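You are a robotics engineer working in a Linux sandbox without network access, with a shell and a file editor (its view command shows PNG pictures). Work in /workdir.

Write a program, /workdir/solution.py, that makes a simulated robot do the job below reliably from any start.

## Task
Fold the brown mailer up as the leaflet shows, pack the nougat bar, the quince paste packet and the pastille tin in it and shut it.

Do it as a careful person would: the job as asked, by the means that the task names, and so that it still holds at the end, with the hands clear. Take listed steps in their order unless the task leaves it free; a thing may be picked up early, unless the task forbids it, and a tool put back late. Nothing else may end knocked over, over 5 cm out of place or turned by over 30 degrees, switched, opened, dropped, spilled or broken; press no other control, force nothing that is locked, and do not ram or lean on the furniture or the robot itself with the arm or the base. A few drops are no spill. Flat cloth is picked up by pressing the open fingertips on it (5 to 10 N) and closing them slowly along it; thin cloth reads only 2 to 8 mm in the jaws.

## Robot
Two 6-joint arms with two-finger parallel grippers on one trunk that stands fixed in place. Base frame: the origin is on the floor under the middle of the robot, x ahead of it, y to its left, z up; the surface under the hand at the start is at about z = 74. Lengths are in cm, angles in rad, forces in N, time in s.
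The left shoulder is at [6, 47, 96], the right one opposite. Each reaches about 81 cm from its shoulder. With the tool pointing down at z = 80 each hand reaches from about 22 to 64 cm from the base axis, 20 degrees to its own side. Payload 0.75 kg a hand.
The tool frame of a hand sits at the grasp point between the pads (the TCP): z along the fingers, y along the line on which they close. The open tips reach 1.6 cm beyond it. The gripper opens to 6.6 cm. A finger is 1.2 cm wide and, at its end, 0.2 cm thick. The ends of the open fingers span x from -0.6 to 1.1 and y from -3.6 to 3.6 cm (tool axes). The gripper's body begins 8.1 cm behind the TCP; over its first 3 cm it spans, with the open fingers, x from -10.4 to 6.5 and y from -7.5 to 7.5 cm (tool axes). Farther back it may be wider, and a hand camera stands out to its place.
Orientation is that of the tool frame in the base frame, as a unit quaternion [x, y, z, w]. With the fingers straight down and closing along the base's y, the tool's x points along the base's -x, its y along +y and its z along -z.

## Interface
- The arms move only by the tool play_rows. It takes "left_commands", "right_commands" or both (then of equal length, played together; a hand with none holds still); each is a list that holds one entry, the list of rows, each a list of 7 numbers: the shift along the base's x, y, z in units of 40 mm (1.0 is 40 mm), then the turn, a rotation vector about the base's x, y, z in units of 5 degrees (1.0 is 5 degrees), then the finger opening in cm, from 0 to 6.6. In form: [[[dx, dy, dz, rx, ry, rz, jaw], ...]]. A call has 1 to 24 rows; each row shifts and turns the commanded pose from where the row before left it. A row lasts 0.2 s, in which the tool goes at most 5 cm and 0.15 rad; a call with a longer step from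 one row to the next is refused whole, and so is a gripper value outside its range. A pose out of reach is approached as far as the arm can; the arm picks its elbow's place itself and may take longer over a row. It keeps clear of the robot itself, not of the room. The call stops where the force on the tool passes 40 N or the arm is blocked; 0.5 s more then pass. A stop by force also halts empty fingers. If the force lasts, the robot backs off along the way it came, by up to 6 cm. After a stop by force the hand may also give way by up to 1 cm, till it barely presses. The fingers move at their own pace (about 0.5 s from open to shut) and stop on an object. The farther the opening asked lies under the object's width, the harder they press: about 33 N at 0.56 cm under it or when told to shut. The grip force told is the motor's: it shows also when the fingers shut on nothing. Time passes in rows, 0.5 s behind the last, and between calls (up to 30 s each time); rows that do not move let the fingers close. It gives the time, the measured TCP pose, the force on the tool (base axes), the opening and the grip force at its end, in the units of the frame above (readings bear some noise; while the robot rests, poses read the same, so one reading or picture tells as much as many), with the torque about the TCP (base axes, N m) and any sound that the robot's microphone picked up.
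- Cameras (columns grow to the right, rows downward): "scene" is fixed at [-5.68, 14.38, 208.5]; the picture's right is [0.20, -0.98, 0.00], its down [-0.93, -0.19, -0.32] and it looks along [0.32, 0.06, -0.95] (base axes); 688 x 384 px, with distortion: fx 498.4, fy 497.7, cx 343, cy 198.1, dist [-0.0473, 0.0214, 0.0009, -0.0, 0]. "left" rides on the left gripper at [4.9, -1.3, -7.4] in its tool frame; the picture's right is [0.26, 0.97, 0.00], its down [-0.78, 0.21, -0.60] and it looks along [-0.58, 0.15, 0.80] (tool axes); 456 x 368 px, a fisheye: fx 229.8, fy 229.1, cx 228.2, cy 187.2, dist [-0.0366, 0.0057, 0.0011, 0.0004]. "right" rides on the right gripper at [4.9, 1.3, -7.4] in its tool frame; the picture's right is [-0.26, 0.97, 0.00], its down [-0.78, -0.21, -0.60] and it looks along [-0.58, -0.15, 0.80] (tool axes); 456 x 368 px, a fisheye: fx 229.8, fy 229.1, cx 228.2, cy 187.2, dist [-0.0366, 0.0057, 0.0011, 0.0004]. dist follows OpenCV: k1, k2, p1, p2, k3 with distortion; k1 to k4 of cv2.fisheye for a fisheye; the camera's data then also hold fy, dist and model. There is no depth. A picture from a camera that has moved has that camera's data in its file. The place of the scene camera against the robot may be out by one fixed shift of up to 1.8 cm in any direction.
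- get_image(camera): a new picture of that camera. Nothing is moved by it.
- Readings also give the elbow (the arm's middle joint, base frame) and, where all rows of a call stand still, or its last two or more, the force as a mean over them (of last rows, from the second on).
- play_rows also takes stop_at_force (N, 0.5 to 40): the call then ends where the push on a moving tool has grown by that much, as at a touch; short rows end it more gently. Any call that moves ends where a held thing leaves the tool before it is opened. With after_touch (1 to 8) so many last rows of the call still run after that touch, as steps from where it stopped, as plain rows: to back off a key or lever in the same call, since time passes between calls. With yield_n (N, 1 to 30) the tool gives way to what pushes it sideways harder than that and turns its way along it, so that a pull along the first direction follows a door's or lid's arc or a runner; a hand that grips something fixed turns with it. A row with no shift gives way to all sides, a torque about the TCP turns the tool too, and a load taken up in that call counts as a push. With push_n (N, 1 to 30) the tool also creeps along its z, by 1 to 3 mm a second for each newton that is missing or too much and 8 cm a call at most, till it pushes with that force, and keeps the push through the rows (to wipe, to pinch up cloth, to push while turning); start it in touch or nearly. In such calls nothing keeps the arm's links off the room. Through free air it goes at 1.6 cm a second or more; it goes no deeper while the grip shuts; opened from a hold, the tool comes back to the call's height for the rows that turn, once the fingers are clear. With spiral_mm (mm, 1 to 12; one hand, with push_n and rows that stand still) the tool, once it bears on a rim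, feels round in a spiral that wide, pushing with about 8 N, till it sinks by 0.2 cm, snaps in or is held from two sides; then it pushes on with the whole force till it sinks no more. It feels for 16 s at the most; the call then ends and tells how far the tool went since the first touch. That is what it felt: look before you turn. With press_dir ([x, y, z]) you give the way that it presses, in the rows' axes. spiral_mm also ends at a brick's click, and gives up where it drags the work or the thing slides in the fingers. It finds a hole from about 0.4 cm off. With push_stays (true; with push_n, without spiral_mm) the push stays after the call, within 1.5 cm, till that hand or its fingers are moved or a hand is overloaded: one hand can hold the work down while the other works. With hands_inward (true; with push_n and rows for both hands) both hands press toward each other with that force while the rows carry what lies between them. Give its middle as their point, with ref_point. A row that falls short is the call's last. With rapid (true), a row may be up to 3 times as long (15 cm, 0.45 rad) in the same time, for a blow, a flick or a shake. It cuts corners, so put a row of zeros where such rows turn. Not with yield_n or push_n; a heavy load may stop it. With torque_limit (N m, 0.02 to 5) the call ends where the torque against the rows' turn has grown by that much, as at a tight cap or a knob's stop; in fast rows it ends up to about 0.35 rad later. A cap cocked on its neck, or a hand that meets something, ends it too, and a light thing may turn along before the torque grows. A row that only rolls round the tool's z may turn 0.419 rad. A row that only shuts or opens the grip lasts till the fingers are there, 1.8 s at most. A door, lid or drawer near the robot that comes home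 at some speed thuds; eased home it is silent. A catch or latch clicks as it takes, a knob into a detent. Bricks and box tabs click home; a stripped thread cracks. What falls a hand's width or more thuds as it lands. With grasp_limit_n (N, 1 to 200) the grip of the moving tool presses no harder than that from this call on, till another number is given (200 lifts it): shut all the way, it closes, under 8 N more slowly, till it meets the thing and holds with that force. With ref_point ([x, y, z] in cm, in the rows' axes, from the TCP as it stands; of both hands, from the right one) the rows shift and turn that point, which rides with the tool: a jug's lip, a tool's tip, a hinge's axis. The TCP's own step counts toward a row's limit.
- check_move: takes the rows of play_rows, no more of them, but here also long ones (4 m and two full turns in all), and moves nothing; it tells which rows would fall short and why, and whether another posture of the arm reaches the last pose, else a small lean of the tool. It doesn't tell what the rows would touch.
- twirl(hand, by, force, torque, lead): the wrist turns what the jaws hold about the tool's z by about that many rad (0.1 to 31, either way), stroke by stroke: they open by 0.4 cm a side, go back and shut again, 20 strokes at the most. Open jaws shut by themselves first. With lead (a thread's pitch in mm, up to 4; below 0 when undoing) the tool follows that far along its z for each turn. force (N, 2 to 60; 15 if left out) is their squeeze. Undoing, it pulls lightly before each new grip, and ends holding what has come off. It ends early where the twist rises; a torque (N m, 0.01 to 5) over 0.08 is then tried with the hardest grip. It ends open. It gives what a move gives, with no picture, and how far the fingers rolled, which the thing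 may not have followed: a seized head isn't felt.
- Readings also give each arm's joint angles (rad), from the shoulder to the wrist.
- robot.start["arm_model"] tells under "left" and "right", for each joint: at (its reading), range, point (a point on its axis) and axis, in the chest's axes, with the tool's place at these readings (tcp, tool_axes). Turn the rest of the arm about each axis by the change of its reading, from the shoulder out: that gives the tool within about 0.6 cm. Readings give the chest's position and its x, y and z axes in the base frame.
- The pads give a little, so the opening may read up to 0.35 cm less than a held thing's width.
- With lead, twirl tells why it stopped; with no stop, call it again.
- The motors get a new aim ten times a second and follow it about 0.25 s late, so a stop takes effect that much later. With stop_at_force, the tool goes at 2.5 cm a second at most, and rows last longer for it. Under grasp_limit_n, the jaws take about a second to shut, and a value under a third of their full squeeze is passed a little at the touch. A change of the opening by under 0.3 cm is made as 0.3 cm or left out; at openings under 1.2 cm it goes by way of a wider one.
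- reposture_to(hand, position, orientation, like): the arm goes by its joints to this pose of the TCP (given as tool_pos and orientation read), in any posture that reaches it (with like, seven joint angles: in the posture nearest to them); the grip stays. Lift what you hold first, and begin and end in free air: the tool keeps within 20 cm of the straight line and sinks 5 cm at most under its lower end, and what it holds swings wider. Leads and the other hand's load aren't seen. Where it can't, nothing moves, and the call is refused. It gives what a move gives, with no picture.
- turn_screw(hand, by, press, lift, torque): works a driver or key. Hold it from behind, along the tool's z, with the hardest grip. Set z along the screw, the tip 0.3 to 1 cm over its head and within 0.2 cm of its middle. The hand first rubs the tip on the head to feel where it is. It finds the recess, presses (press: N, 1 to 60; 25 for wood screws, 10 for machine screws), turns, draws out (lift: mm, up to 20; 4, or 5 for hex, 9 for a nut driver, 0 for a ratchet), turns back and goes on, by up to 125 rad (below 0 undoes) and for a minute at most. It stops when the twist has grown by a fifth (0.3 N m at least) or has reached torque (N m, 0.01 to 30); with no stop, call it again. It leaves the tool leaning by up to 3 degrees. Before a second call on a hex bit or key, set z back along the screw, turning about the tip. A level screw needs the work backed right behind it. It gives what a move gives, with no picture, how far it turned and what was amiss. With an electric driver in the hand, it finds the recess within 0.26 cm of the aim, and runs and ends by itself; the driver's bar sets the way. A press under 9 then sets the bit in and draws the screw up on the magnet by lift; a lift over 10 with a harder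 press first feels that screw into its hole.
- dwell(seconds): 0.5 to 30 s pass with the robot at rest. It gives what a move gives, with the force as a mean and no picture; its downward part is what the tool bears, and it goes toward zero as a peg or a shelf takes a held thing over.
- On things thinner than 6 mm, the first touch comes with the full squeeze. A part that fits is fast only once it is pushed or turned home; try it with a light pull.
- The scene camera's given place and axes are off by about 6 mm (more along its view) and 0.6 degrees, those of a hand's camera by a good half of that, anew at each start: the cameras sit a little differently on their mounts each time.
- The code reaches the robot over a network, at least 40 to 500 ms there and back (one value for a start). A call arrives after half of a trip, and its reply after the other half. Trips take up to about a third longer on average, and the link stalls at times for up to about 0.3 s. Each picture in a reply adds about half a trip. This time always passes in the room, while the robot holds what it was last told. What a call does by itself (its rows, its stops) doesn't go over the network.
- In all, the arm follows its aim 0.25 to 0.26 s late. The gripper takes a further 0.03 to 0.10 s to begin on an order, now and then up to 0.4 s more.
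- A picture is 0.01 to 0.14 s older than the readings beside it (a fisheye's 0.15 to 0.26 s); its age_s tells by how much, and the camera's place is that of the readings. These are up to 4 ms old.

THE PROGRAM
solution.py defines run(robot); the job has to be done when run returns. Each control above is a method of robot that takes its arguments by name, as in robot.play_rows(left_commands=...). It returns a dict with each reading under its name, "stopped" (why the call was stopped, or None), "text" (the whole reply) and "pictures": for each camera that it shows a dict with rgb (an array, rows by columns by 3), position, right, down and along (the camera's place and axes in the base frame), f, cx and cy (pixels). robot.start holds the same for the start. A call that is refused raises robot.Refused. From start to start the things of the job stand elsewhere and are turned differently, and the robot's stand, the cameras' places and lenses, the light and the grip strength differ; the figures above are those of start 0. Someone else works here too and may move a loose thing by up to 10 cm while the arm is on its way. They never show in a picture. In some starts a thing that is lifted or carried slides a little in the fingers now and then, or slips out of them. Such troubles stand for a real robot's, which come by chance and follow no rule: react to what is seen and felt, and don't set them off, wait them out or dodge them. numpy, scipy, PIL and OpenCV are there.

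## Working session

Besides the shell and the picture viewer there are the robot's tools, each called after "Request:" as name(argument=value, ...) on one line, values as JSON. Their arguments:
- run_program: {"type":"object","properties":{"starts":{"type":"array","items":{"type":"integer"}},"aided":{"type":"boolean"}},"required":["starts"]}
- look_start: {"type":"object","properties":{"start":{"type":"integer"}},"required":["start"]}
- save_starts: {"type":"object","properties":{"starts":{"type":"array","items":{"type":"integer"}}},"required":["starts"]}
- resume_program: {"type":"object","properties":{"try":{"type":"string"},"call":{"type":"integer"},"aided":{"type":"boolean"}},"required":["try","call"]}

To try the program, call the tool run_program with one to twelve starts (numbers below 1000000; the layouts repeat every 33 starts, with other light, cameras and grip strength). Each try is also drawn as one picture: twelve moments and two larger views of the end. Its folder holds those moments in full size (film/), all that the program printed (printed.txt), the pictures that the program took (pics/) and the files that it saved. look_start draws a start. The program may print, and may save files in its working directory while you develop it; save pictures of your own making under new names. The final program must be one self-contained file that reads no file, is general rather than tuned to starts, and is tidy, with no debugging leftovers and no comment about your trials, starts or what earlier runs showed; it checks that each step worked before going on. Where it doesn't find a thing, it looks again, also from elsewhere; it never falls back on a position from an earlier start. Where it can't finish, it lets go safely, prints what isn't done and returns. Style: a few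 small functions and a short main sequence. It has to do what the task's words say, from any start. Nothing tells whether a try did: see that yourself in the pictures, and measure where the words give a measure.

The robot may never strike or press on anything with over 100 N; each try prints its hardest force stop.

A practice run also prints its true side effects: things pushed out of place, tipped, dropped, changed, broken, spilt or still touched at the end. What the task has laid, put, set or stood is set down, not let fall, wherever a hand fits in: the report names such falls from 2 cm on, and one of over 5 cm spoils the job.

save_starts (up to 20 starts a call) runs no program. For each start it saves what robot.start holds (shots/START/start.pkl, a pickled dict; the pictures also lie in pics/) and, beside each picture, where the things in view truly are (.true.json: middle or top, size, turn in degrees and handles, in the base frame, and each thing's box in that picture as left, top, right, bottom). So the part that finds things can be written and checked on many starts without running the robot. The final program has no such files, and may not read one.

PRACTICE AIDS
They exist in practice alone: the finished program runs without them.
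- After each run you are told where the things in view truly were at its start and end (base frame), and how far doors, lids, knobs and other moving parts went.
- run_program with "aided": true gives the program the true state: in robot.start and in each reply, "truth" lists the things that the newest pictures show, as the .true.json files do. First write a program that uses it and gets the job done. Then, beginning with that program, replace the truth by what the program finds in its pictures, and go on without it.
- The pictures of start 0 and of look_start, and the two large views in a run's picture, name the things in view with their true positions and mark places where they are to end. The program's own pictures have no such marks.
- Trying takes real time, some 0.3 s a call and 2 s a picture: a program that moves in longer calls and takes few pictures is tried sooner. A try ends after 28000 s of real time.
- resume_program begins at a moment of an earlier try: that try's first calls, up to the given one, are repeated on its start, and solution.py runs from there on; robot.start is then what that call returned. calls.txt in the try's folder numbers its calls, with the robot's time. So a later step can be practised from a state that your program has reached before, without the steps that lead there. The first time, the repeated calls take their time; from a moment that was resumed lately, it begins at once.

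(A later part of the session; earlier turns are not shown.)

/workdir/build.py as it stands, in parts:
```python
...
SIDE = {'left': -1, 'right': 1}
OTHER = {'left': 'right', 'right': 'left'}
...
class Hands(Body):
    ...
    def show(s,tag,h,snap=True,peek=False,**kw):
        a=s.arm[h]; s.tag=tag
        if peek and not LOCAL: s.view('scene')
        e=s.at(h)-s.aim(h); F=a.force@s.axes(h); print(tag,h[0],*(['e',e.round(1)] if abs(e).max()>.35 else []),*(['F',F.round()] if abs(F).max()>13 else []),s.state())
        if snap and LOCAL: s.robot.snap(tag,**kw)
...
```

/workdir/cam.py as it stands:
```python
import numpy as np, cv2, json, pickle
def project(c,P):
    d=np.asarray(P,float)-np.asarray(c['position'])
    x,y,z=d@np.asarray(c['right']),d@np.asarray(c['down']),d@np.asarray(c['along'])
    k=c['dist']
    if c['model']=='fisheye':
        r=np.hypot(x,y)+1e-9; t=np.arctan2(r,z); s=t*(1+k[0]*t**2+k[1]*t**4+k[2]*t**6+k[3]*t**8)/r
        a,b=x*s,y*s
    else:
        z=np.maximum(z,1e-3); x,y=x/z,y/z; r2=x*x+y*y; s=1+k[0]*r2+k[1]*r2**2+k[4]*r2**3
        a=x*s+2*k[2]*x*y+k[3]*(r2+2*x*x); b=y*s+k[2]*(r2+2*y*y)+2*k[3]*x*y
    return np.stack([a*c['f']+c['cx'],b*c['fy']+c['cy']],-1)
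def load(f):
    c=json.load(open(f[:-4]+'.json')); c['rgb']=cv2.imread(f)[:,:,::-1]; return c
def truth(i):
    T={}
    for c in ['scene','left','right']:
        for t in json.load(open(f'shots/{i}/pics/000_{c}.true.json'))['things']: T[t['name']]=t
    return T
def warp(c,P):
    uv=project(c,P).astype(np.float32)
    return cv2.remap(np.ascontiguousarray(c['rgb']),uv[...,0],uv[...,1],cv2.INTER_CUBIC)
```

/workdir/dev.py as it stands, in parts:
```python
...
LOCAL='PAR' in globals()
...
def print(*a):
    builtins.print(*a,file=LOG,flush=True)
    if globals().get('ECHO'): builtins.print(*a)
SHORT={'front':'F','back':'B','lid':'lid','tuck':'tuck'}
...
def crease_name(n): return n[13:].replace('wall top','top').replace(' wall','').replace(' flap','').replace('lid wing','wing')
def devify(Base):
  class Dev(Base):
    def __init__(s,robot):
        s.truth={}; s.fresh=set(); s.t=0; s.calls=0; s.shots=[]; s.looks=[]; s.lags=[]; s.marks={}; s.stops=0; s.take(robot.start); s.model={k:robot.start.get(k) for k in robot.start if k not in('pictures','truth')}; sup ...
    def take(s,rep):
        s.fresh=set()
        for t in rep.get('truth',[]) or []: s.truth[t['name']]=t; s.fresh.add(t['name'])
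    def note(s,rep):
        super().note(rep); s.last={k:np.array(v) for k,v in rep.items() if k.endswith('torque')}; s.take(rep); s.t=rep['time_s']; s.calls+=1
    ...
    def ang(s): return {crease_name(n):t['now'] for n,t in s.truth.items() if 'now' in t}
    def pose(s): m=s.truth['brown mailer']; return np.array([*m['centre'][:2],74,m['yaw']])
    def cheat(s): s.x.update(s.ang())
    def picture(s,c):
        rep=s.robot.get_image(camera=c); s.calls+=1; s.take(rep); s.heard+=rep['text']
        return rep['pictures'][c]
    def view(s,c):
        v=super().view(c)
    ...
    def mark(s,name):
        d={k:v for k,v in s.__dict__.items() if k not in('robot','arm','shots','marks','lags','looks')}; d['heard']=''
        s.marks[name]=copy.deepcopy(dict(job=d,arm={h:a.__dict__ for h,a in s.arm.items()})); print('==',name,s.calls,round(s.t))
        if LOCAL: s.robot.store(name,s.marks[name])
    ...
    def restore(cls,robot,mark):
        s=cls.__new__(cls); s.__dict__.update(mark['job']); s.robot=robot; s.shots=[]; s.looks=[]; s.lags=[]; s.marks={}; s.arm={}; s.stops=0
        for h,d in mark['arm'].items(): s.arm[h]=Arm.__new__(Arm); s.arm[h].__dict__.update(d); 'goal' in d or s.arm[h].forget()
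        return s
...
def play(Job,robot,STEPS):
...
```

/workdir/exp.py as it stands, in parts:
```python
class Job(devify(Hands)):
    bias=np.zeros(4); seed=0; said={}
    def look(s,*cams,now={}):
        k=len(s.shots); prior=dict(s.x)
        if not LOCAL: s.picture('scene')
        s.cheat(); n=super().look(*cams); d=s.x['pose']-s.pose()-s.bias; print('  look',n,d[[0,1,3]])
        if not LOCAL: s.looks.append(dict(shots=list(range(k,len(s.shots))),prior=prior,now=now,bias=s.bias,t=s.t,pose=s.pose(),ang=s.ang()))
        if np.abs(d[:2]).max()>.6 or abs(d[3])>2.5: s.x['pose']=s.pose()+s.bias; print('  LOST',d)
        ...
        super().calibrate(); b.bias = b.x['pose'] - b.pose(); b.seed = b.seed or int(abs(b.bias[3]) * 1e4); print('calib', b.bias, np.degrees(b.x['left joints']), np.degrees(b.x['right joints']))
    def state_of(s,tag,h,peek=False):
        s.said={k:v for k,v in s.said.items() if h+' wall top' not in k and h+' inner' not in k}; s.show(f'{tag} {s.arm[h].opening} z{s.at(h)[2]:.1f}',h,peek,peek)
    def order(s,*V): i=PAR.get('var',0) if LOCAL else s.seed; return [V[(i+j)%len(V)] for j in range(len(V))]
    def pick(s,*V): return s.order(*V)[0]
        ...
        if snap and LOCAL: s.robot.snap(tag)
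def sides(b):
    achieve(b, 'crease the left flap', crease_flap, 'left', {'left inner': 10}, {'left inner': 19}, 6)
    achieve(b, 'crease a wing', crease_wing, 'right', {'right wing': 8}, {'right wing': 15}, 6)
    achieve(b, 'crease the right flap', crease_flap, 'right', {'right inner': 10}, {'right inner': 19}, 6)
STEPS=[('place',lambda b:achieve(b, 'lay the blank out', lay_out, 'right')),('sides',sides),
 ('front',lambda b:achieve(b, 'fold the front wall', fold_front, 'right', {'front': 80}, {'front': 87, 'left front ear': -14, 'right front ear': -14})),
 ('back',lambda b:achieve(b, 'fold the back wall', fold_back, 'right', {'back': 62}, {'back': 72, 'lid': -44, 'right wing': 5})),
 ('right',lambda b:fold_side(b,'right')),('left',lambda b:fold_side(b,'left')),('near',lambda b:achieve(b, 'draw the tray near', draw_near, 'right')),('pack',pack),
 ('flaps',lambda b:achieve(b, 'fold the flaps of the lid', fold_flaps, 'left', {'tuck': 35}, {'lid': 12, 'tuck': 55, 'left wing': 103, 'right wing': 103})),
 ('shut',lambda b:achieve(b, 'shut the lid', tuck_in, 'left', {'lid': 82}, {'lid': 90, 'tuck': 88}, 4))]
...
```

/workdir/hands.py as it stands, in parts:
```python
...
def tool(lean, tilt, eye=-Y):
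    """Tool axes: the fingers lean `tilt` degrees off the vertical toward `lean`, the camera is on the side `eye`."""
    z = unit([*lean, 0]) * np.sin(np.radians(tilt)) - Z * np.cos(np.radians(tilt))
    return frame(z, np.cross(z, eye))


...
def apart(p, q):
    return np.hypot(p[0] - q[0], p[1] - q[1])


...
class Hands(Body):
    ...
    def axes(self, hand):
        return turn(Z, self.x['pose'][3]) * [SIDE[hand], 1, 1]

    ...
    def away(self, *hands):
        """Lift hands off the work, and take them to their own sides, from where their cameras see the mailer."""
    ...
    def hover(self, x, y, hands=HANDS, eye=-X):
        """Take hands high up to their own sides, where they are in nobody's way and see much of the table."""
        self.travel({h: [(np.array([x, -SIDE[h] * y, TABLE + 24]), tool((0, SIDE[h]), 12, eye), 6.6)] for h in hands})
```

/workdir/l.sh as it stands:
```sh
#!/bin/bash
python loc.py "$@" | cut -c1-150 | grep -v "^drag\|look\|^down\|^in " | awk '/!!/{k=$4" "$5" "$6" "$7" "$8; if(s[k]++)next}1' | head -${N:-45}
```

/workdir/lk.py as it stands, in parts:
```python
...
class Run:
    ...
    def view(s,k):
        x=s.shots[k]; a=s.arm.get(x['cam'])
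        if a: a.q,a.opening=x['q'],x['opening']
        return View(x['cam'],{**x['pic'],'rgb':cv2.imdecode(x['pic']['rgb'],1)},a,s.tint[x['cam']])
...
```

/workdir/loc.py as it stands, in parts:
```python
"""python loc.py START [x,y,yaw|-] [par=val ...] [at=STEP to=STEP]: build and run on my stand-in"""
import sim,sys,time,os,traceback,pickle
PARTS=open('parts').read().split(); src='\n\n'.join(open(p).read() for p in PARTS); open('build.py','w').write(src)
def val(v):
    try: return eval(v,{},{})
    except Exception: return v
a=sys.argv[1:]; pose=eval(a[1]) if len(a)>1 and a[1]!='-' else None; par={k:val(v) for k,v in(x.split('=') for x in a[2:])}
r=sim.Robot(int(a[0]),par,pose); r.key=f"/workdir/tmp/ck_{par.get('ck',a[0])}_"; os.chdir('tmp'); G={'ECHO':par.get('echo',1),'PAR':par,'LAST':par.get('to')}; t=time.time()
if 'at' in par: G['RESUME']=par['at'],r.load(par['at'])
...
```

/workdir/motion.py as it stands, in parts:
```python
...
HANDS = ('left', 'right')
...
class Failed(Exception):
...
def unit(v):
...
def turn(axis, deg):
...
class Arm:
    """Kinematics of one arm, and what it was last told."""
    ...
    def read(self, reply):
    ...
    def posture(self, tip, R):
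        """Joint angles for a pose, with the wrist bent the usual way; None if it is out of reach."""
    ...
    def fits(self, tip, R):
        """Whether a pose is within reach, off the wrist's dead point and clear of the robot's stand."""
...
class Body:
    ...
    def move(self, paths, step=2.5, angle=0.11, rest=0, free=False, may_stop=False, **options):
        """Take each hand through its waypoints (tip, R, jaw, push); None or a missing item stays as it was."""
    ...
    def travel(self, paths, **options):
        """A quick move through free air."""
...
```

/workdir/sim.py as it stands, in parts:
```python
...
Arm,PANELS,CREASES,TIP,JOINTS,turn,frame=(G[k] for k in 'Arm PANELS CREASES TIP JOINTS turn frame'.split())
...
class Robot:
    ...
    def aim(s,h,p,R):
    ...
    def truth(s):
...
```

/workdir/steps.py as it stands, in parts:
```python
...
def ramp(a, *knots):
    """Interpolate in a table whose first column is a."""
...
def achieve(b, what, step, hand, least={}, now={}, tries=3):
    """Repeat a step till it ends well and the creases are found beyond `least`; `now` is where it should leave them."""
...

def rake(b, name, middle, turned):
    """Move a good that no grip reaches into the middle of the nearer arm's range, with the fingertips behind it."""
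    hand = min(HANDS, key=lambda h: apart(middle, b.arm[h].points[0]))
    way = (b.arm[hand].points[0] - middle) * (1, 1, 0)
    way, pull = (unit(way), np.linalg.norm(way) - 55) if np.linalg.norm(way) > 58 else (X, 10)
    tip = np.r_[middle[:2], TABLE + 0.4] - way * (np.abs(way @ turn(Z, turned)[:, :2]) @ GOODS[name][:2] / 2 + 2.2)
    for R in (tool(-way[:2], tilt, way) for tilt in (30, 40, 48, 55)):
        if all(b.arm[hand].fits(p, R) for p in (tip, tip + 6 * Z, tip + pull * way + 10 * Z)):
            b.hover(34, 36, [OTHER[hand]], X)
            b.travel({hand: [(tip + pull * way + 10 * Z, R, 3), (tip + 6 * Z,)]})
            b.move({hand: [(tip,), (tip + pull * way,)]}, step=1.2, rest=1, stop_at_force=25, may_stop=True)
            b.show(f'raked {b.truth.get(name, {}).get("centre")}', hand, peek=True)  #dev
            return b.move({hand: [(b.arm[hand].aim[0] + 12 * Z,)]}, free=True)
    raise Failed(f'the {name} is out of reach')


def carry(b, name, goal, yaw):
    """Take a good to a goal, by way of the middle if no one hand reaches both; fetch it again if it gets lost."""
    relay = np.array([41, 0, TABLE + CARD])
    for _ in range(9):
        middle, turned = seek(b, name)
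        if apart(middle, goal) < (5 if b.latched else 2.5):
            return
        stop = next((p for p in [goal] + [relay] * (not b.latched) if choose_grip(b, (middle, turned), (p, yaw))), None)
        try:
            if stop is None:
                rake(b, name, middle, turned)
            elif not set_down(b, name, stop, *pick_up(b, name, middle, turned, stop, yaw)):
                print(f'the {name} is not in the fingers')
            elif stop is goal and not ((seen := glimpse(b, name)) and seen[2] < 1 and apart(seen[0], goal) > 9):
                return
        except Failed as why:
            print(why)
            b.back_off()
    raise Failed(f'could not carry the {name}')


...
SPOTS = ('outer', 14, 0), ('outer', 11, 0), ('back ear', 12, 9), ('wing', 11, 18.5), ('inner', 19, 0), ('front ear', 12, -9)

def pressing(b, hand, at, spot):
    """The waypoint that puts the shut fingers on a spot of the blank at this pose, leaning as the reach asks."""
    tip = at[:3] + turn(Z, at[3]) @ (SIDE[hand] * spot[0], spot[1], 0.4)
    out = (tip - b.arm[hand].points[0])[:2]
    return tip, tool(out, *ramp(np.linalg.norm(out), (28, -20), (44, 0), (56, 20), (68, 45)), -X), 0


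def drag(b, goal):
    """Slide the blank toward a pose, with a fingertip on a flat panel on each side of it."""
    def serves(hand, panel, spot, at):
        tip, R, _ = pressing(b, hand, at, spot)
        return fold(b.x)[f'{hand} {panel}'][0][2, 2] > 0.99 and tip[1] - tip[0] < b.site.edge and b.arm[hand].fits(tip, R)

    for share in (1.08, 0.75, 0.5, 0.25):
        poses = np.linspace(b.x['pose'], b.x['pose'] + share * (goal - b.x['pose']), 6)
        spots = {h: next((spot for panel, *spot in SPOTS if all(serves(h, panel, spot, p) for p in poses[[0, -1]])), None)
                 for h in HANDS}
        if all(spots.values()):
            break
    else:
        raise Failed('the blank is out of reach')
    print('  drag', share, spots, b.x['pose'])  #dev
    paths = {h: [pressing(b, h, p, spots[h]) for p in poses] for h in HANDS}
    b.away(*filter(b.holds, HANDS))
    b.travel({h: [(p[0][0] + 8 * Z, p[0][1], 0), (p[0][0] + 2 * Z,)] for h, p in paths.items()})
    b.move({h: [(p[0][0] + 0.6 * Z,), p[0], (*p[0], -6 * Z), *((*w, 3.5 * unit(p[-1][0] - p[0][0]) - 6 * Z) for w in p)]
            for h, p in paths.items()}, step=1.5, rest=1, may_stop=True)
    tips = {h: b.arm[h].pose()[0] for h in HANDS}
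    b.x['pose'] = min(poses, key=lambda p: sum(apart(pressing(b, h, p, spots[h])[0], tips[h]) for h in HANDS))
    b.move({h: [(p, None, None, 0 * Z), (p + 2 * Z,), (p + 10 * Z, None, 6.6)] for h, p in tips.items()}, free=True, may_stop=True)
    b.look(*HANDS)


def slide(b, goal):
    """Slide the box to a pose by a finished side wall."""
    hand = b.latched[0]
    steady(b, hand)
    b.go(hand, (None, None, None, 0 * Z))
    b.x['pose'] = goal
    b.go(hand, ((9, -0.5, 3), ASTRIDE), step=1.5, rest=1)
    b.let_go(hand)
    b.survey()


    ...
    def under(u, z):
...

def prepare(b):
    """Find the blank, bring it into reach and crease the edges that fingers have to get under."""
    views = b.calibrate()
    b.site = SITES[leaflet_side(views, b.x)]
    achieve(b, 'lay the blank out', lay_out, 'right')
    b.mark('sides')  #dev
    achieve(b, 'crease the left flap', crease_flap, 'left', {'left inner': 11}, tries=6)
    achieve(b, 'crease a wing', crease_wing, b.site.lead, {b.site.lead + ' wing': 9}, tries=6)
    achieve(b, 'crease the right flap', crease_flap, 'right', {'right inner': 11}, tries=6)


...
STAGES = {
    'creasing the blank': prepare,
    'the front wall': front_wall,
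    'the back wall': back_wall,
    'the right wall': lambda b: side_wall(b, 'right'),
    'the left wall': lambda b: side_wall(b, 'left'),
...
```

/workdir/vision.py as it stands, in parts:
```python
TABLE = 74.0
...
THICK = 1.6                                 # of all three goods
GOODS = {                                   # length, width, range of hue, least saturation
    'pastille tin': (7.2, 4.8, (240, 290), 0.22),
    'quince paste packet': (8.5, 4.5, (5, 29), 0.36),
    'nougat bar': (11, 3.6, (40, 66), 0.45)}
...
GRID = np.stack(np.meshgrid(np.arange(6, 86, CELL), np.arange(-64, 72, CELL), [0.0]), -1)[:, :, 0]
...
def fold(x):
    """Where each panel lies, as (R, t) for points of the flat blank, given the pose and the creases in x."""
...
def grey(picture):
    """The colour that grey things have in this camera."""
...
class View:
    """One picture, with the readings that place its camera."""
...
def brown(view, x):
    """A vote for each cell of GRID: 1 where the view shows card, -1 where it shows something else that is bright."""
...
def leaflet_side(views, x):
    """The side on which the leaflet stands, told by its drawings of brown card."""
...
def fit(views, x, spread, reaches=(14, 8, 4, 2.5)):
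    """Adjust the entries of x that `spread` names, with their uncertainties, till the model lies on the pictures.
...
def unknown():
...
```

```bash
cd /workdir; python - <<'E'
def sub(f,a,b):
    s=open(f).read(); assert s.count(a)==1,(f,a,s.count(a)); open(f,'w').write(s.replace(a,b))
f='steps.py'
sub(f,'''def prepare(b):
    """Find the blank, bring it into reach and crease the edges that fingers have to get under."""
    views = b.calibrate()
    b.site = SITES[leaflet_side(views, b.x)]
    achieve(b, 'lay the blank out', lay_out, 'right')
    b.mark('sides')  #dev
''','''def prepare(b):
    views = b.calibrate()
    b.site = SITES[leaflet_side(views, b.x)]
    achieve(b, 'lay the blank out', lay_out, 'right', tries=4)


def crease_edges(b):
    """Raise the edges that a finger has to get under later."""
''')
sub(f,"""    'creasing the blank': prepare,
""","""    'laying the blank out': prepare,
    'creasing its edges': crease_edges,
""")
f='dev.py'
sub(f,"""super().__init__(robot)
""","""super().__init__(Proxy(robot,s))
""")
sub(f,"""def devify(Base):""","""class Proxy:
    def __init__(s,r,b): s.r,s.b=r,b
    def __getattr__(s,k): return getattr(s.r,k)
    def get_image(s,camera): rep=s.r.get_image(camera=camera); s.b.calls+=1; s.b.take(rep); return rep
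def devify(Base):""")
sub(f,"""    def picture(s,c):
        rep=s.robot.get_image(camera=c); s.calls+=1; s.take(rep); s.heard+=rep['text']
        return rep['pictures'][c]
""","""    def aim(s,hand): return (s.arm[hand].aim[0]-s.x['pose'][:3])@s.axes(hand)
""")
sub(f,"s.robot=robot; s.shots","s.robot=Proxy(robot,s); s.shots")
sub(f,"if k not in('robot','arm','shots','marks','lags','looks')}; d['heard']=''","if k not in('robot','arm','shots','marks','lags','looks')}; d['heard']=''; d['site']=d['site'] and tuple(d['site'])")
sub(f,"s.marks={}; s.arm={}; s.stops=0","s.marks={}; s.arm={}; s.stops=0; s.site=s.site and Site(*s.site)")
sub(f,"    def pose(s): m=s.truth['brown mailer']; return np.array([*m['centre'][:2],74,m['yaw']])","    def pose(s): m=s.truth.get('brown mailer'); return np.array([*m['centre'][:2],74,m['yaw']]) if m else s.x['pose']")
sub(f,"    def cheat(s): s.x.update(s.ang())\n","")
s=open('exp.py').read()
i=s.index('    def look'); j=s.index('    def state_of')
s=s[:i]+'''    def look(s,*cams,now={},**kw):
        k=len(s.shots); prior=dict(s.x); t=None
        try: super().look(*cams,now=now,**kw)
        except Failed: print('  NOLOOK'); raise
        finally:
            if not LOCAL: s.looks.append(dict(shots=list(range(k,len(s.shots))),prior=prior,now=now,bias=s.bias,t=s.t,pose=s.pose(),ang=s.ang(),post=dict(s.x)))
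        d=(s.x['pose']-s.pose()-s.bias)[[0,1,3]]; A=s.ang()
        off={SHORT[k]:f'{s.x[k]:.0f}/{A[k]:.0f}' for k in A if abs(s.x[k]-A[k])>(6 if k in now or abs(A[k])>25 else 10)}
        if not A: print('  saw',s.x['pose'][[0,1,3]].round(1),*(f'{SHORT[k]}={s.x[k]:.0f}' for k in CREASES if abs(s.x[k]-prior[k])>3))
        elif off or (abs(d)>(.5,.5,2)).any(): print('  MISLOOK',d.round(1),*(f'{k}={v}' for k,v in off.items()))
    def calibrate(b):
        V=super().calibrate(); b.bias = b.x['pose'] - b.pose(); print('calib', b.x['pose'], b.bias, np.degrees(b.x['left joints']), np.degrees(b.x['right joints'])); return V
'''+s[j:]
i=s.index('    def order'); j=s.index('    def log'); s=s[:i]+s[j:]
s=s[:s.index('def sides')]+'''STEPS=list(zip('place sides front back right left pack flaps shut'.split(),STAGES.values()))
def run(robot): play(Job,robot,STEPS)
if LOCAL: leaflet_side=lambda *a:'right' if robot_start%33 in(1,4,10,30) else 'left'
'''
open('exp.py','w').write(s)
sub('loc.py',"'LAST':par.get('to')}","'LAST':par.get('to'),'robot_start':int(a[0])}")
E
grep -n "Refused\|refus" sim.py | head; (N=150 ./l.sh 26 - ck=t > tmp/l26.txt 2>&1 &) ; N=150 ./l.sh 30 - ck=u out=b > tmp/l30.txt 2>&1; sleep 5; cat tmp/l26.txt
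```

```text
59:    class Refused(Exception): pass
== place 0 0
  calibrate 1176
calib [  35.58    8.77   74.   -106.09] [ 0.18 -0.03  0.   -0.09] [-0.82 -0.34  0.05  0.9   2.16 -0.39] [-0.15  0.11  0.23  0.52  0.17  0.55]
-- lay the blank out 0 15
  good quince paste packet right [ 24.5  -23.38] 165 (array([ 24.54, -23.24]), 166, 0.3) [24.2, -23.4, 74.8] -13.999963059681619
   !! call 26: near right eye / platform 2
gripped 4.5 r  
set True [48.7, -22.9, 74.8] [ 48.5  -23.    74.55] r  
  drag 1.08 {'left': [14, 0], 'right': [14, 0]} [  35.58    8.76   74.   -106.09]
  calibrate 1108
calib [ 31.38  -0.66  74.   -97.68] [ 0.18  0.04  0.   -0.1 ] [-0.86 -0.23 -0.07  0.86  2.22 -0.32] [-0.14  0.25  0.07  0.47  0.2   0.65]
out r  
== sides 63 88
-- crease the left flap 0 88
   shut jaw 6.24 out 0.01 z -0.06 F [14. -7. 17.]  
   top 5 20 jaw 6.14 out -2.02 z 4.58 F [ 17. -10.  19.]  Li=45
out l  Li=22
-- crease a wing 0 110
   shut jaw 6.25 out -0.01 z -0.06 F [17. -8. 17.]  
   top 4 18 jaw 5.87 out -1.57 z 3.64 F [ 26. -10.  16.]  Rw=41
out r  Rw=19
-- crease the right flap 0 134
  drag 1.08 {'left': [14, 0], 'right': [14, 0]} [ 31.45  -0.96  74.   -97.17]
   shut jaw 6.24 out -0.01 z -0.05 F [16. -7. 17.]  
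   top 5 20 jaw 6.14 out -2.03 z 4.58 F [ 23. -11.  19.]  Ri=44
out r  Ri=22
== front 116 169
-- fold the front wall 0 169
-- crease the front wall 0 169
   shut jaw 6.23 out 0.01 z -0.07 F [ 11. -12.  19.]  
   top 12 26 jaw 5.7 out -2.03 z 4.35 F [ 14. -16.  21.]  F=42
out r  F=20 Li=19
front 95 r  F=93
front max r e [-0.  -0.6  0.4] F [ 11. -17.  20.]  F=148 Rfe=-10 Lfe=-10
out r  F=88 Rfe=-3 Lfe=-3
== back 147 244
-- fold the back wall 0 244
  drag 1.08 {'left': [14, 0], 'right': [14, 0]} [ 39.55   1.59  74.   -93.69]
   !! call 153: near left d405 / right rail 2
   !! call 153: near left rail / right rail 2
pinch 0.23 r  F=79 lid=-3 Rw=36
   !! call 161: low right rail / quince paste packet 1.2
back max r  B=140 lid=-86 Rw=8
out r  B=77 lid=-46
== right 174 307
-- fold the right ears 0 307
steady 0.0 l F [ 5. -2. 30.]  
ear r  B=71 Rbe=169
ear r  Rfe=166 Rbe=93
out r  Rfe=91
-- raise the right wall 0 339
swung r  Ro=57 Rt=15 Ri=40
pushed r F [14. -8.  9.]  Ro=95 Rt=5 Ri=23 Rfe=114 Rbe=105
out r  Ro=47 Rfe=91 Rbe=93
-- latch the right wall 0 362
front held r F [ 19. -13.  17.]  F=90
   !! call 209: left rail touches left wing
   !! call 210: left d405 touches left wing
upright l F [-5. 17. -4.]  B=90 Lbe=-3 Lw=20
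  MISLOOK [ 0.  -0.  -0.1] F=100/88 Lw=0/19
rolled 3.37 z3.5 r e [-0.3  0.2  0.4] F [14. -5.  7.] box[ 0.4 -0.3  1.9] F=88 lid=-43 Ro=89 Rt=94 Ri=50 Lbe=-0 Lw=17
near 1.31 z3.4 r F [13. -4.  6.] box[ 0.4 -0.3  1.9] Rt=89 Ri=85 Rbe=89
TEXT [' a click']
wiped 0.92 z2.7 r F [ 1.  1. 21.] box[ 0.4 -0.3  1.8] Rt=87 Ri=94
turned 1.49 z2.4 r e [-0.4  0.1  0.2] F [22. -7. 18.] box[ 0.4 -0.3  1.8] Rt=86 Ri=95
off 3.2 z9.4 r box[ 0.5 -0.3  1.9] lid=-49 Rt=85 Ri=92
pressed 0 z6.5 r F [ 9. -7. 26.] box[ 0.5 -0.3  1.8] Rt=88 Ri=90
  MISLOOK [ 0.  -0.1  0.1] Rfe=83/89 Lw=0/18
out r  
  MISLOOK [ 0.  -0.1 -0. ] Rt=93/87 Lw=0/11
== left 248 455
-- fold the left ears 0 455
steady 0.81 r F [-1. -1. 21.]  B=83 Ri=94 Lw=11
  MISLOOK [0. 0. 0.] Rt=93/87 Ri=86/94 Lw=0/11
  MISLOOK [ 0.  -0.1 -0.2] B=89/83 Rt=93/86 Ri=86/92 Lw=0/11
steady 0.81 r F [-0. -1. 20.]  
  MISLOOK [ 0. -0. -0.] Rt=93/87 Ri=86/94 Lw=0/11
ear l F [  5. -14.   8.] box[-0.1  0.7  1.4] Lbe=157
ear l e [0.1 0.4 0.1] box[ 0.6  1.1 -2. ] F=85 Lfe=137 Lbe=86
  MISLOOK [ 0.1 -0.   0. ] Rt=93/87 Ri=86/94 Lw=0/10
out l  Lfe=75
-- raise the left wall 0 508
swung l  Lo=54 Lt=16 Li=41 Lfe=82
pushed l box[0.1 0.5 0.7] Lo=90 Lt=6 Li=24 Lfe=89 Lbe=89
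  MISLOOK [ 0.  -0.1  0.2] Rt=93/86 Ri=86/95 Lw=0/10
out l  Lo=44 Lfe=79 Lbe=86
-- latch the left wall 0 530
rolled 3.37 z3.6 l e [-0.2  0.3  0.5] F [14. -6.  9.]  Lo=90 Lt=90 Li=53 Lfe=90 Lbe=90
near 1.29 z3.4 l F [13. -6.  7.]  Lt=90 Li=84
wiped 1.17 z2.8 l e [-0.1  0.2  0.4] F [ 1.  1. 22.]  Lt=88 Li=88
TEXT [' a click']
turned 1.43 z2.5 l F [ 21. -10.  20.]  Rt=85 Lt=86 Li=95
off 3.2 z9.4 l  Lt=85 Li=92
pressed 0 z6.4 l F [ 8. -8. 25.]  Lt=87 Li=91
  MISLOOK [ 0.1  0.  -0. ] Rt=93/86 Lt=93/86 Ri=86/95
out l  
== pack 310 569
-- draw the tray near 0 569
  MISLOOK [ 0. -0. -0.] B=89/83 Rt=93/85 Lt=93/86 Ri=86/93
  MISLOOK [ 0. -0.  0.] B=89/83 Rt=93/85 Lt=93/86 Ri=86/93
out r  lid=-53
  good nougat bar left [24.81 37.08] 156 (array([24.78, 36.94]), 156, 0.3) [24.3, 36.8, 74.8] -24.000025142953092
gripped 3.6 l  
set True [34.2, -0.9, 75.1] [34.31 -0.67 74.82] l  
  MISLOOK [ 0.  -0.   0.1] B=89/83 Rt=93/85 Lt=93/86 Ri=86/93
  good quince paste packet right [ 49.2 -22.8] 0 (array([ 49. , -22.8]), 180, 0.1) [48.7, -22.9, 74.8] -179.7990505775598
gripped 4.5 r  Lw=8
set True [34.2, -0.5, 76.7] [34.3  -0.67 76.42] r  
  MISLOOK [0.  0.  0.1] B=89/83 Rt=93/85 Lt=93/86 Ri=86/93
  good pastille tin left [45.6 44.8] 180 (array([45.44, 45.2 ]), 6, 0.3) [45.0, 44.9, 74.8] -173.99999778288077
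gripped 4.8 l  
set True [34.2, -1.0, 78.3] [34.3  -0.66 78.02] l  
  MISLOOK [ 0.6 -0.   0.1] B=89/83 lid=-59/-53 Rt=93/85 Lt=93/86 Ri=86/92
packed l box[ 0.6 -0.   0.1] 
== flaps 393 712
-- fold the flaps of the lid 0 712
lid held 0.26 l F [-4. 13.  9.] box[ 0.7 -0.1  0. ] B=86 lid=-10 Lw=5
wing 0.36 r box[ 1.1 -0.5  3.1] Rw=178
wing 0.34 l box[ 1.7 -0.  -0.2] B=83 lid=-6 Lw=178
tuck l e [0.  0.3 0.6] box[ 1.5  0.4 -2.1] B=90 lid=-14 tuck=108 Lw=106
forward r e [ 0.2 -0.2 -0.7] box[1.1 1.1 2.4]t2 lid=49 tuck=59
  MISLOOK [-0.6 -0.1  0.4] Rt=93/86 Lt=93/87
out l box[-0.6 -0.1  0.4] B=87 lid=21 Rw=107
== shut 428 806
-- shut the lid 0 806
pressed 0 z6.6 r F [ 8. -8. 30.] box[-0.6 -0.1  0.4] Rt=87 Ri=90
  MISLOOK [-0.3  0.1  0.1] Lt=93/87
wedged l  B=84 lid=55 tuck=105
lid 66 l box[-0.4  0.2  0.5] lid=75 tuck=100
   !! call 431: near left rail / platform 0
home l box[-0.6  0.3  1.7] lid=96 tuck=82
  MISLOOK [ 0.4 -0.  -0.1] lid=85/96 Lt=93/87
out l box[ 0.4 -0.  -0.1] 
== last 444 847
DONE {'F': 83.13948626391382, 'B': 85.03099236989995, 'lid': 96.36011492829962, 'tuck': 82.3403687935927, 'Ro': 89.23550686508989, 'Lo': 89.2486899644
time 846.9
real 227 calls 437 hardest 36
```

```bash
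cd /workdir; cat tmp/l30.txt
```

```text
== place 0 0
  calibrate 910
calib [  31.45  -10.96   74.   -158.69] [0.25 0.04 0.   0.31] [ 0.42  0.28 -0.41 -0.11 -0.33  1.96] [-0.49  0.81 -0.54  0.55  0.25  0.01]
-- lay the blank out 0 14
  good pastille tin right [ 58.84 -12.55] 37 (array([ 58.71, -12.94]), 37, 0.2) [58.4, -13.0, 74.8] 37.00002480155602
gripped 4.8 r  
set True [41.6, -45.9, 74.8] [ 42.   -46.    74.55] r  
the nougat bar is out of reach
the nougat bar is out of reach
the nougat bar is out of reach
the nougat bar is out of reach
the nougat bar is out of reach
the nougat bar is out of reach
the nougat bar is out of reach
the nougat bar is out of reach
the nougat bar is out of reach
fault r  
out r F [-15.   0.  -4.]  
lay the blank out: could not carry the nougat bar
-- lay the blank out 1 64
the nougat bar is out of reach
the nougat bar is out of reach
the nougat bar is out of reach
the nougat bar is out of reach
the nougat bar is out of reach
the nougat bar is out of reach
the nougat bar is out of reach
the nougat bar is out of reach
the nougat bar is out of reach
fault r F [-15.   0.  -4.]  
out r F [-15.   0.  -4.]  
lay the blank out: could not carry the nougat bar
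-- lay the blank out 2 64
the nougat bar is out of reach
the nougat bar is out of reach
the nougat bar is out of reach
the nougat bar is out of reach
the nougat bar is out of reach
the nougat bar is out of reach
the nougat bar is out of reach
the nougat bar is out of reach
the nougat bar is out of reach
fault r F [-15.   0.  -4.]  
out r F [-15.   0.  -4.]  
lay the blank out: could not carry the nougat bar
-- lay the blank out 3 64
the nougat bar is out of reach
the nougat bar is out of reach
the nougat bar is out of reach
the nougat bar is out of reach
the nougat bar is out of reach
the nougat bar is out of reach
the nougat bar is out of reach
the nougat bar is out of reach
the nougat bar is out of reach
fault r F [-15.   0.  -4.]  
out r F [-15.   0.  -4.]  
lay the blank out: could not carry the nougat bar
FAILED could not lay the blank out
failed r F [-15.   0.  -4.]  
time 63.9
real 269 calls 188 hardest 23
```

```bash
cd /workdir; python - <<'E'
import pickle,numpy as np,json
for p in ('motion.py','vision.py','hands.py','steps.py'): exec(open(p).read())
from cam import truth
st=pickle.load(open('shots/30/start.pkl','rb'))
A={h:Arm(st,h) for h in HANDS}
print(A['left'].points[0],A['left'].range)
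for s in (1,4,10,30):
    T=truth(s); print(s,{n[:6]:(T[n]['centre'][:2],T[n]['yaw']) for n in (*GOODS,'brown mailer')})
a=A['left']; o=unit((57,-39,0))
for tilt in (20,30,40,48,55,62):
  for z in (0.4,6.4):
    R=tool(o[:2],tilt,-o); ok=[r for r in np.arange(40,82) if a.fits(np.r_[(a.points[0]+r*o)[:2],74+z],R)]
    okp=[r for r in np.arange(40,82) if a.posture(np.r_[(a.points[0]+r*o)[:2],74+z],R) is not None]
    print(tilt,z,ok[:1],ok[-1:],okp[:1],okp[-1:], a.posture(np.r_[(a.points[0]+(okp[-1])*o)[:2],74+z],R).round(2))
E
```

```text
[ 6.01 47.01 91.2 ] [[-3.05433  3.05433]
 [-1.81514  1.22173]
 [ 0.03491  3.10669]
 [-3.05433  3.05433]
 [-1.8326   2.19911]
 [-3.05433  3.05433]]
1 {'pastil': ([55.1, -9.8], -98.0), 'quince': ([31.8, -39.4], -62.0), 'nougat': ([44.1, 13.2], -145.0), 'brown ': ([29.4, -6.3], -148.0)}
4 {'pastil': ([63.2, 7.7], -126.0), 'quince': ([30.5, -42.0], -97.0), 'nougat': ([50.2, 17.8], -140.0), 'brown ': ([31.5, -9.8], -142.0)}
10 {'pastil': ([56.1, 4.8], 66.0), 'quince': ([25.0, -41.6], 110.0), 'nougat': ([61.1, -6.2], 155.0), 'brown ': ([30.1, -4.1], -130.0)}
30 {'pastil': ([58.4, -13.0], 37.0), 'quince': ([24.8, -42.6], -121.0), 'nougat': ([62.9, 7.6], 20.0), 'brown ': ([31.2, -11.0], -159.0)}
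20 0.4 [np.int64(44)] [np.int64(65)] [np.int64(40)] [np.int64(66)] [ 0.6   1.17  0.65  0.    0.97 -0.  ]
20 6.4 [np.int64(40)] [np.int64(66)] [np.int64(40)] [np.int64(67)] [ 0.6   1.18  0.42  0.    1.19 -0.  ]
30 0.4 [np.int64(56)] [np.int64(68)] [np.int64(45)] [np.int64(69)] [ 0.6   1.17  0.7   0.    0.74 -0.  ]
30 6.4 [np.int64(50)] [np.int64(70)] [np.int64(40)] [np.int64(70)] [ 0.6   1.15  0.54  0.    0.93 -0.  ]
40 0.4 [np.int64(66)] [np.int64(71)] [np.int64(58)] [np.int64(71)] [ 0.6   1.15  0.82  0.    0.47 -0.  ]
40 6.4 [np.int64(63)] [np.int64(72)] [np.int64(52)] [np.int64(73)] [ 0.6   1.17  0.58  0.    0.7  -0.  ]
48 0.4 [] [] [np.int64(66)] [np.int64(73)] [ 0.6   1.19  0.82  0.    0.3  -0.  ]
48 6.4 [np.int64(70)] [np.int64(74)] [np.int64(62)] [np.int64(75)] [ 0.6   1.18  0.61  0.    0.51 -0.  ]
55 0.4 [] [] [np.int64(72)] [np.int64(73)] [ 0.6   1.16  0.95  0.    0.07 -0.  ]
55 6.4 [] [] [np.int64(69)] [np.int64(76)] [ 0.6   1.18  0.7   0.    0.31 -0.  ]Traceback (most recent call last):
  File "<stdin>", line 14, in <module>
IndexError: list index out of range
```

```bash
cd /workdir; python - <<'E'
def sub(f,a,b):
    s=open(f).read(); assert s.count(a)==1,(f,a,s.count(a)); open(f,'w').write(s.replace(a,b))
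def between(f,a,b,new):
    s=open(f).read(); i=s.index(a); j=s.index(b,i) if b else len(s); open(f,'w').write(s[:i]+new+s[j:])
f='steps.py'
between(f,'def rake','def carry','''def leaning(b, hand, tip):
    """The waypoint that puts the shut fingertips on a point, leaning as the reach asks."""
    out = (tip - b.arm[hand].points[0])[:2]
    return tip, tool(out, *ramp(np.linalg.norm(out), (28, -20), (44, 0), (56, 20), (70, 39)), -X), 0


def draw_along(b, tracks, force):
    """Press the fingertips down at the start of their tracks and draw them along; gives where they got to."""
    paths = {h: [leaning(b, h, tip) for tip in track] for h, track in tracks.items()}
    b.travel({h: [(p[0][0] + 8 * Z, p[0][1], 0), (p[0][0] + 2 * Z,)] for h, p in paths.items()})
    b.move({h: [(p[0][0] + 0.6 * Z,), p[0], (*p[0], -force * Z), *((*w, 3.5 * unit(p[-1][0] - p[0][0]) - force * Z) for w in p)]
            for h, p in paths.items()}, step=1.5, rest=1, may_stop=True)
    tips = {h: b.arm[h].pose()[0] for h in paths}
    b.move({h: [(p, None, None, 0 * Z), (p + 2 * Z,), (p + 10 * Z, None, 6.6)] for h, p in tips.items()}, free=True, may_stop=True)
    return tips


def nudge(b, middle):
    """Slide a good that no grip reaches well into the nearer arm's range."""
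    hand = min(HANDS, key=lambda h: apart(middle, b.arm[h].points[0]))
    top, way = np.r_[middle[:2], TABLE + THICK], (b.arm[hand].points[0] - middle) * (1, 1, 0)
    far = np.linalg.norm(way) - 55
    b.hover(34, 36, [OTHER[hand]], X)
    draw_along(b, {hand: np.linspace(top, top + (far * unit(way) if far > 4 else 10 * X), 4)}, 4)


''')
sub(f,"rake(b, name, middle, turned)","nudge(b, middle)\n                b.show(f'nudged {b.truth.get(name, {}).get(\"centre\")}', 'left', peek=True)  #dev")
between(f,'def pressing(','def slide','''def drag(b, goal):
    """Slide the blank toward a pose, with a fingertip on a flat panel on each side of it."""
    def track(hand, panel, u, v):
        tips = [p[:3] + turn(Z, p[3]) @ (SIDE[hand] * u, v, 0.4) for p in poses]
        flat = fold(b.x)[f'{hand} {panel}'][0][2, 2] > 0.99
        if flat and all(p[1] - p[0] < b.site.edge and b.arm[hand].fits(*leaning(b, hand, p)[:2]) for p in tips[::5]):
            return tips

    for share in (1.08, 0.75, 0.5, 0.25):
        poses = np.linspace(b.x['pose'], b.x['pose'] + share * (goal - b.x['pose']), 6)
        tracks = {h: next(filter(None, (track(h, *spot) for spot in SPOTS)), None) for h in HANDS}
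        if all(tracks.values()):
            break
    else:
        raise Failed('the blank is out of reach')
    print('  drag', share, [((t[0] - poses[0, :3]) @ b.axes(h))[:2].round() for h, t in tracks.items()], b.x['pose'])  #dev
    b.away(*filter(b.holds, HANDS))
    tips = draw_along(b, tracks, 6)
    b.x['pose'] = poses[np.argmin([sum(apart(tracks[h][k], tips[h]) for h in HANDS) for k in range(6)])]
    b.look(*HANDS)


''')
s=open('exp.py').read().replace("if abs(s.x[k]-A[k])>(6 if k in now or abs(A[k])>25 else 10)}","if abs(s.x[k]-A[k])>(6 if k in now or abs(A[k])>25 else 10) and not(k.split()[0] in s.latched and 'wing' not in k) and (k in now or abs(s.x[k]-prior[k])>.1 or abs(A[k]-s.__dict__.setdefault('told',{}).get(k,999))>4)}; s.__dict__.setdefault('told',{}).update({k:A[k] for k in A if SHORT[k] in off})")
open('exp.py','w').write(s)
E
(N=150 ./l.sh 10 - ck=t to=back > tmp/l26.txt 2>&1 &) ; N=150 ./l.sh 30 - ck=u out=b to=back > tmp/l30.txt 2>&1; sleep 15; cat tmp/l26.txt tmp/l30.txt
```

```text
== place 0 0
  calibrate 982
calib [  30.15   -4.1    74.   -129.85] [0.05 0.   0.   0.15] [-0.45 -0.05 -0.28  0.18 -0.32  0.2 ] [ 0.36  0.39 -0.06 -0.3  -1.04 -0.73]
-- lay the blank out 0 14
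nudged [48.7, 10.9, 74.8] l box[ 1.1  0.  -4.8] 
  good pastille tin left [48.88 11.12] 67 (array([48.85, 11.04]), 66, 0.3) [48.7, 10.9, 74.8] 66.29513226543257
gripped 4.8 l box[ 1.1  0.  -4.8] 
set True [40.8, -0.0, 75.1] [41.    0.   74.82] l box[ 1.1  0.  -4.9] 
  good pastille tin right [41.   0.1] 180 (array([40.9,  0.2]), 180, 0.2) [40.8, -0.0, 75.1] -0.1322359484716998
gripped 4.8 r box[ 1.1  0.  -4.9] 
set True [42.1, -46.0, 74.8] [ 42.   -46.    74.55] r box[ 1.1  0.  -4.9] 
nudged [53.7, -11.3, 74.8] l box[ 5.3 -0.2 -2.4] 
  good nougat bar right [ 53.97 -11.14] 157 (array([ 53.84, -11.08]), 157, 0.3) [53.7, -11.3, 74.8] 156.87997968840787
gripped 3.6 r box[ 5.3 -0.2 -2.4] 
set True [43.9, -55.0, 74.8] [ 44.   -55.    74.55] r box[ 5.3 -0.2 -2.4] 
  drag 1.08 [array([14., -0.]), array([12.,  9.])] [  24.84   -3.92   74.   -127.49]
   !! call 92: near right eye / platform 0
  calibrate 1094
calib [  30.47   -2.43   74.   -122.07] [ 0.07 -0.03  0.    0.12] [-0.45 -0.01 -0.34  0.19 -0.29  0.21] [ 0.33  0.37 -0.05 -0.29 -1.01 -0.71]
out r F [-14.  -0.  -4.]  
== sides 111 171
-- crease the left flap 0 171
   shut jaw 6.24 out 0.01 z -0.02 F [  9. -16.  15.]  
   top 5 20 jaw 6.16 out -2.02 z 4.61 F [ 14. -18.  21.]  Li=44
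out l F [-3. 14. -2.]  Li=22
-- crease a wing 0 195
  drag 1.08 [array([12.,  9.]), array([14.,  0.])] [  30.3    -2.86   74.   -121.95]
   shut jaw 6.26 out -0.00 z -0.03 F [17. -8. 18.]  
   top 4 18 jaw 5.83 out -1.58 z 3.67 F [ 26. -10.  16.]  Lw=41
out l  Lw=19
-- crease the right flap 0 232
  drag 1.08 [array([12.,  9.]), array([14.,  0.])] [ 31.34   0.7   74.   -82.92]
   shut jaw 6.23 out -0.01 z -0.02 F [16. -8. 17.]  
   top 5 20 jaw 6.12 out -2.05 z 4.62 F [ 22. -11.  19.]  Ri=44
out r  Ri=21
== front 172 266
-- fold the front wall 0 266
-- crease the front wall 0 266
   shut jaw 6.23 out 0.00 z -0.03 F [ 11. -13.  17.]  
   top 12 26 jaw 5.73 out -2.01 z 4.40 F [ 13. -17.  22.]  F=42
out r  F=20 Li=19
  drag 1.08 [array([14.,  0.]), array([14., -0.])] [ 39.63   1.1   74.   -93.02]
   !! call 201: near right rail / platform 0
front 95 r  F=93
   !! call 202: near left rail / right d405 2
front max r e [ 0.  -0.5  0.4] F [ 10. -17.  21.]  F=148 Rfe=-10 Lfe=-10
out r  F=88 Rfe=-3 Lfe=-3
== back 209 349
-- fold the back wall 0 349
  drag 1.08 [array([14.,  0.]), array([14., -0.])] [ 38.79   0.97  74.   -92.74]
   !! call 215: near left finger-1 / right d405 2
pinch 0.24 l  F=79 Lw=36
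back max l  B=140 lid=-86 Lw=8
out l  B=77 lid=-46 Ri=19
== right 236 411
DONE {'F': 78.98704628090393, 'B': 77.23301579419157, 'lid': -45.77622192703615, 'tuck': 0.3994358193187735, 'Ro': 0.00015908605873543726, 'Lo': 0.016
time 411.1
real 101 calls 234 hardest 34
== place 0 0
  calibrate 910
calib [  31.45  -10.96   74.   -158.69] [0.25 0.04 0.   0.31] [ 0.42  0.28 -0.41 -0.11 -0.33  1.96] [-0.49  0.81 -0.54  0.55  0.25  0.01]
-- lay the blank out 0 14
  good pastille tin right [ 58.84 -12.55] 37 (array([ 58.71, -12.94]), 37, 0.2) [58.4, -13.0, 74.8] 37.00002480155602
gripped 4.8 r  
set True [41.6, -45.9, 74.8] [ 42.   -46.    74.55] r  
nudged [52.2, 15.1, 74.8] l  
  good nougat bar left [52.49 15.53] 18 (array([52.39, 15.46]), 18, 0.2) [52.2, 15.1, 74.8] 17.850720455527345
gripped 3.6 l  
set True [40.7, -0.1, 75.1] [41.    0.   74.82] l  
  good nougat bar right [40.9  0.2] 0 (array([40.9, -0. ]), 0, 0.2) [40.7, -0.1, 75.1] -0.2998625280975093
gripped 3.6 r  
set True [43.8, -54.9, 74.8] [ 44.   -55.    74.55] r  
  drag 1.08 [array([14., -0.]), array([12.,  9.])] [  31.44  -10.96   74.   -158.68]
   !! call 86: near right eye / platform 2
  drag 1.08 [array([14., -0.]), array([12.,  9.])] [  28.97   -1.27   74.   -124.52]
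  calibrate 1087
calib [  30.17   -2.61   74.   -121.98] [0.17 0.09 0.   0.32] [ 0.47  0.26 -0.36 -0.09 -0.37  2.02] [-0.38  0.79 -0.5   0.48  0.23  0.26]
out r F [-14.  -0.  -4.]  
== sides 111 176
-- crease the left flap 0 176
   shut jaw 6.24 out 0.01 z -0.01 F [  9. -16.  15.]  
   top 5 20 jaw 6.16 out -2.02 z 4.61 F [ 13. -18.  21.]  Li=44
out l F [-3. 14. -2.]  Li=22
-- crease a wing 0 200
  drag 1.08 [array([12.,  9.]), array([11.,  0.])] [  30.03   -3.11   74.   -121.9 ]
  drag 1.08 [array([12.,  9.]), array([14.,  0.])] [ 29.68   1.98  74.   -89.08]
   shut jaw 6.27 out -0.01 z -0.03 F [17. -8. 17.]  
   top 4 18 jaw 5.87 out -1.61 z 3.69 F [ 29. -11.  16.]  Lw=41
out l  Lw=19
-- crease the right flap 0 244
  drag 1.08 [array([12.,  9.]), array([14.,  0.])] [ 31.76  -0.12  74.   -82.29]
   shut jaw 6.23 out 0.01 z -0.12 F [15. -7. 16.]  
   top 5 20 jaw 6.14 out -1.99 z 4.51 F [ 23. -11.  19.]  Ri=44
out r  Ri=22
== front 178 279
-- fold the front wall 0 279
-- crease the front wall 0 279
   shut jaw 6.22 out -0.02 z -0.14 F [ 10. -12.  16.] box[-0.6 -0.  -0.6] 
   top 12 26 jaw 5.71 out -2.02 z 4.25 F [ 14. -16.  23.] box[-0.6 -0.  -0.6] F=42
out r  F=20
  drag 1.08 [array([14.,  0.]), array([14., -0.])] [ 39.86   1.56  74.   -93.32]
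   !! call 207: near right rail / platform 0
front 95 r  F=93 Li=19
   !! call 208: near left rail / right d405 2
front max r e [ 0.  -0.6  0.3] F [ 10. -17.  20.]  F=148 Rfe=-10 Lfe=-10
out r  F=88 Rfe=-3 Lfe=-3
== back 215 362
-- fold the back wall 0 362
  drag 1.08 [array([14., -0.]), array([14.,  0.])] [ 38.76   0.92  74.   -92.77]
   !! call 221: near left finger-1 / right d405 2
pinch 0.23 l  F=79 Ri=19 Lw=36
back max l  B=140 lid=-86 Lw=7
out l  B=77 lid=-46
== right 242 424
DONE {'F': 79.29405402746515, 'B': 77.22335067970555, 'lid': -45.781919084573964, 'tuck': 0.3525072619725525, 'Ro': 0.00011351808152256362, 'Lo': 0.01
time 424.1
real 106 calls 240 hardest 35
```

```bash
cd /workdir; sed -i 's/far = np.linalg.norm(way) - 55/far = np.linalg.norm(way) - 56.5/; s/if far > 4 else/if far > 2 else/' steps.py; (N=150 ./l.sh 4 - ck=u out=b > tmp/l30.txt 2>&1 &); python - <<'E'
exec(open('lk.py').read())
from cam import truth
out=[]
for s in range(33):
    st=pickle.load(open(f'shots/{s}/start.pkl','rb')); p=st['pictures']['scene']; v=View('scene',p,None,grey(p)); x=unknown(); x['pose'][:2]=truth(s)['brown mailer']['centre'][:2]
    far=(GRID[...,0]>56)&(np.linalg.norm(GRID[...,:2]-x['pose'][:2],axis=-1)>32); d=cv2.morphologyEx(np.uint8(far&(brown(v,x)>0)),cv2.MORPH_OPEN,np.ones((5,5)))
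    out.append(f'{s}:{leaflet_side([v],x)[0]}{d.sum()*.04:.0f},{np.median(GRID[d>0,1]):.0f}')
print(*out); out=[]
for name in sorted(p.split('/')[1] for p in glob.glob('runs/04[12]_*/views.pkl')):
    r=Run(name); V=[r.view(k) for k in range(7)]; assert V[6].name=='scene'; x=dict(r.shots[7]['x']); V=V[6:]+V[:6]
    far=(GRID[...,0]>56)&(np.linalg.norm(GRID[...,:2]-x['pose'][:2],axis=-1)>32); D=[cv2.morphologyEx(np.uint8(far&(brown(v,x)>0)),cv2.MORPH_OPEN,np.ones((5,5))) for v in V]
    _,sup=fit(V[1:],x,{'pose':[.1,.1,.001,.1]},(2.5,))
    print(name[4:],leaflet_side(V,x),sup,[f'{d.sum()*.04:.0f},{np.median(GRID[d>0,1]):.0f}' if d.any() else 0 for d in D])
E
```

```text
0:l162,45 1:r132,-19 2:l184,41 3:l206,45 4:r128,-15 5:l195,49 6:l146,42 7:l223,39 8:l230,35 9:l345,26 10:r176,-22 11:l247,38 12:l169,45 13:l186,44 14:l255,41 15:l193,45 16:l128,45 17:l192,45 18:l172,48 19:l244,37 20:l165,42 21:l170,41 22:l166,37 23:l212,47 24:l171,46 25:l183,49 26:l165,47 27:l160,48 28:l168,39 29:l160,45 30:r119,-18 31:l197,47 32:l211,44
start0 left 1001 ['180,46', '263,47', 0, '2,28', '404,59', 0, '440,57']
start11 left 933 ['238,37', '280,39', 0, '50,29', '348,59', '7,-6', '390,55']
start12 left 1041 ['176,47', '93,35', 0, '15,30', '107,59', 0, '358,58']
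start13 left 1039 ['191,46', '338,40', 0, '35,28', '359,56', 0, '402,54']
start14 left 1049 ['256,40', '294,38', 0, '39,28', '51,66', 0, '386,56']
start15 left 847 ['191,47', '90,38', 0, '3,31', '245,60', 0, '320,59']
start2 left 1023 ['206,43', '269,35', 0, '53,28', '386,57', 0, '451,54']
start3 left 944 ['223,48', '322,53', 0, '8,-61', '399,60', 0, '463,57']
start5 left 950 ['206,49', '226,58', 0, '1,31', '347,60', 0, '405,59']
start6 left 997 ['150,43', '320,36', 0, '28,26', '308,52', 0, '406,51']
start8 left 917 ['229,36', '228,36', 0, '12,28', '336,58', 0, '459,57']
start9 left 837 ['319,29', '294,49', 0, '50,28', '384,58', 0, '413,55']
start16 left 996 ['143,45', '152,33', 0, '136,-15', '363,58', '85,-41', '416,56']
start17 left 1001 ['217,47', '273,50', 0, '15,29', '413,59', 0, '472,56']
start18 left 898 ['173,47', '159,34', 0, '60,-11', '352,59', '18,-4', '394,56']
start19 left 962 ['266,40', '167,50', 0, '10,30', '395,60', 0, '457,58']
start20 left 946 ['200,47', '309,54', 0, '6,30', '329,60', 0, '362,57']
start21 left 1012 ['185,46', '242,57', 0, 0, '246,59', 0, '325,59']
start22 left 1160 ['168,37', '302,34', 0, '53,26', '400,55', 0, '421,52']
start23 left 842 ['203,46', '342,53', 0, '3,28', '381,58', 0, '458,57']
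start24 left 975 ['169,46', '344,48', 0, '6,27', '271,60', 0, '458,55']
start25 left 951 ['193,48', '195,39', 0, '28,-56', '206,60', 0, '434,58']
start27 left 1043 ['173,47', '137,35', 0, '13,30', '392,59', 0, '428,57']
start28 left 933 ['174,40', '210,37', 0, '22,-58', '373,59', '22,-2', '404,57']
```

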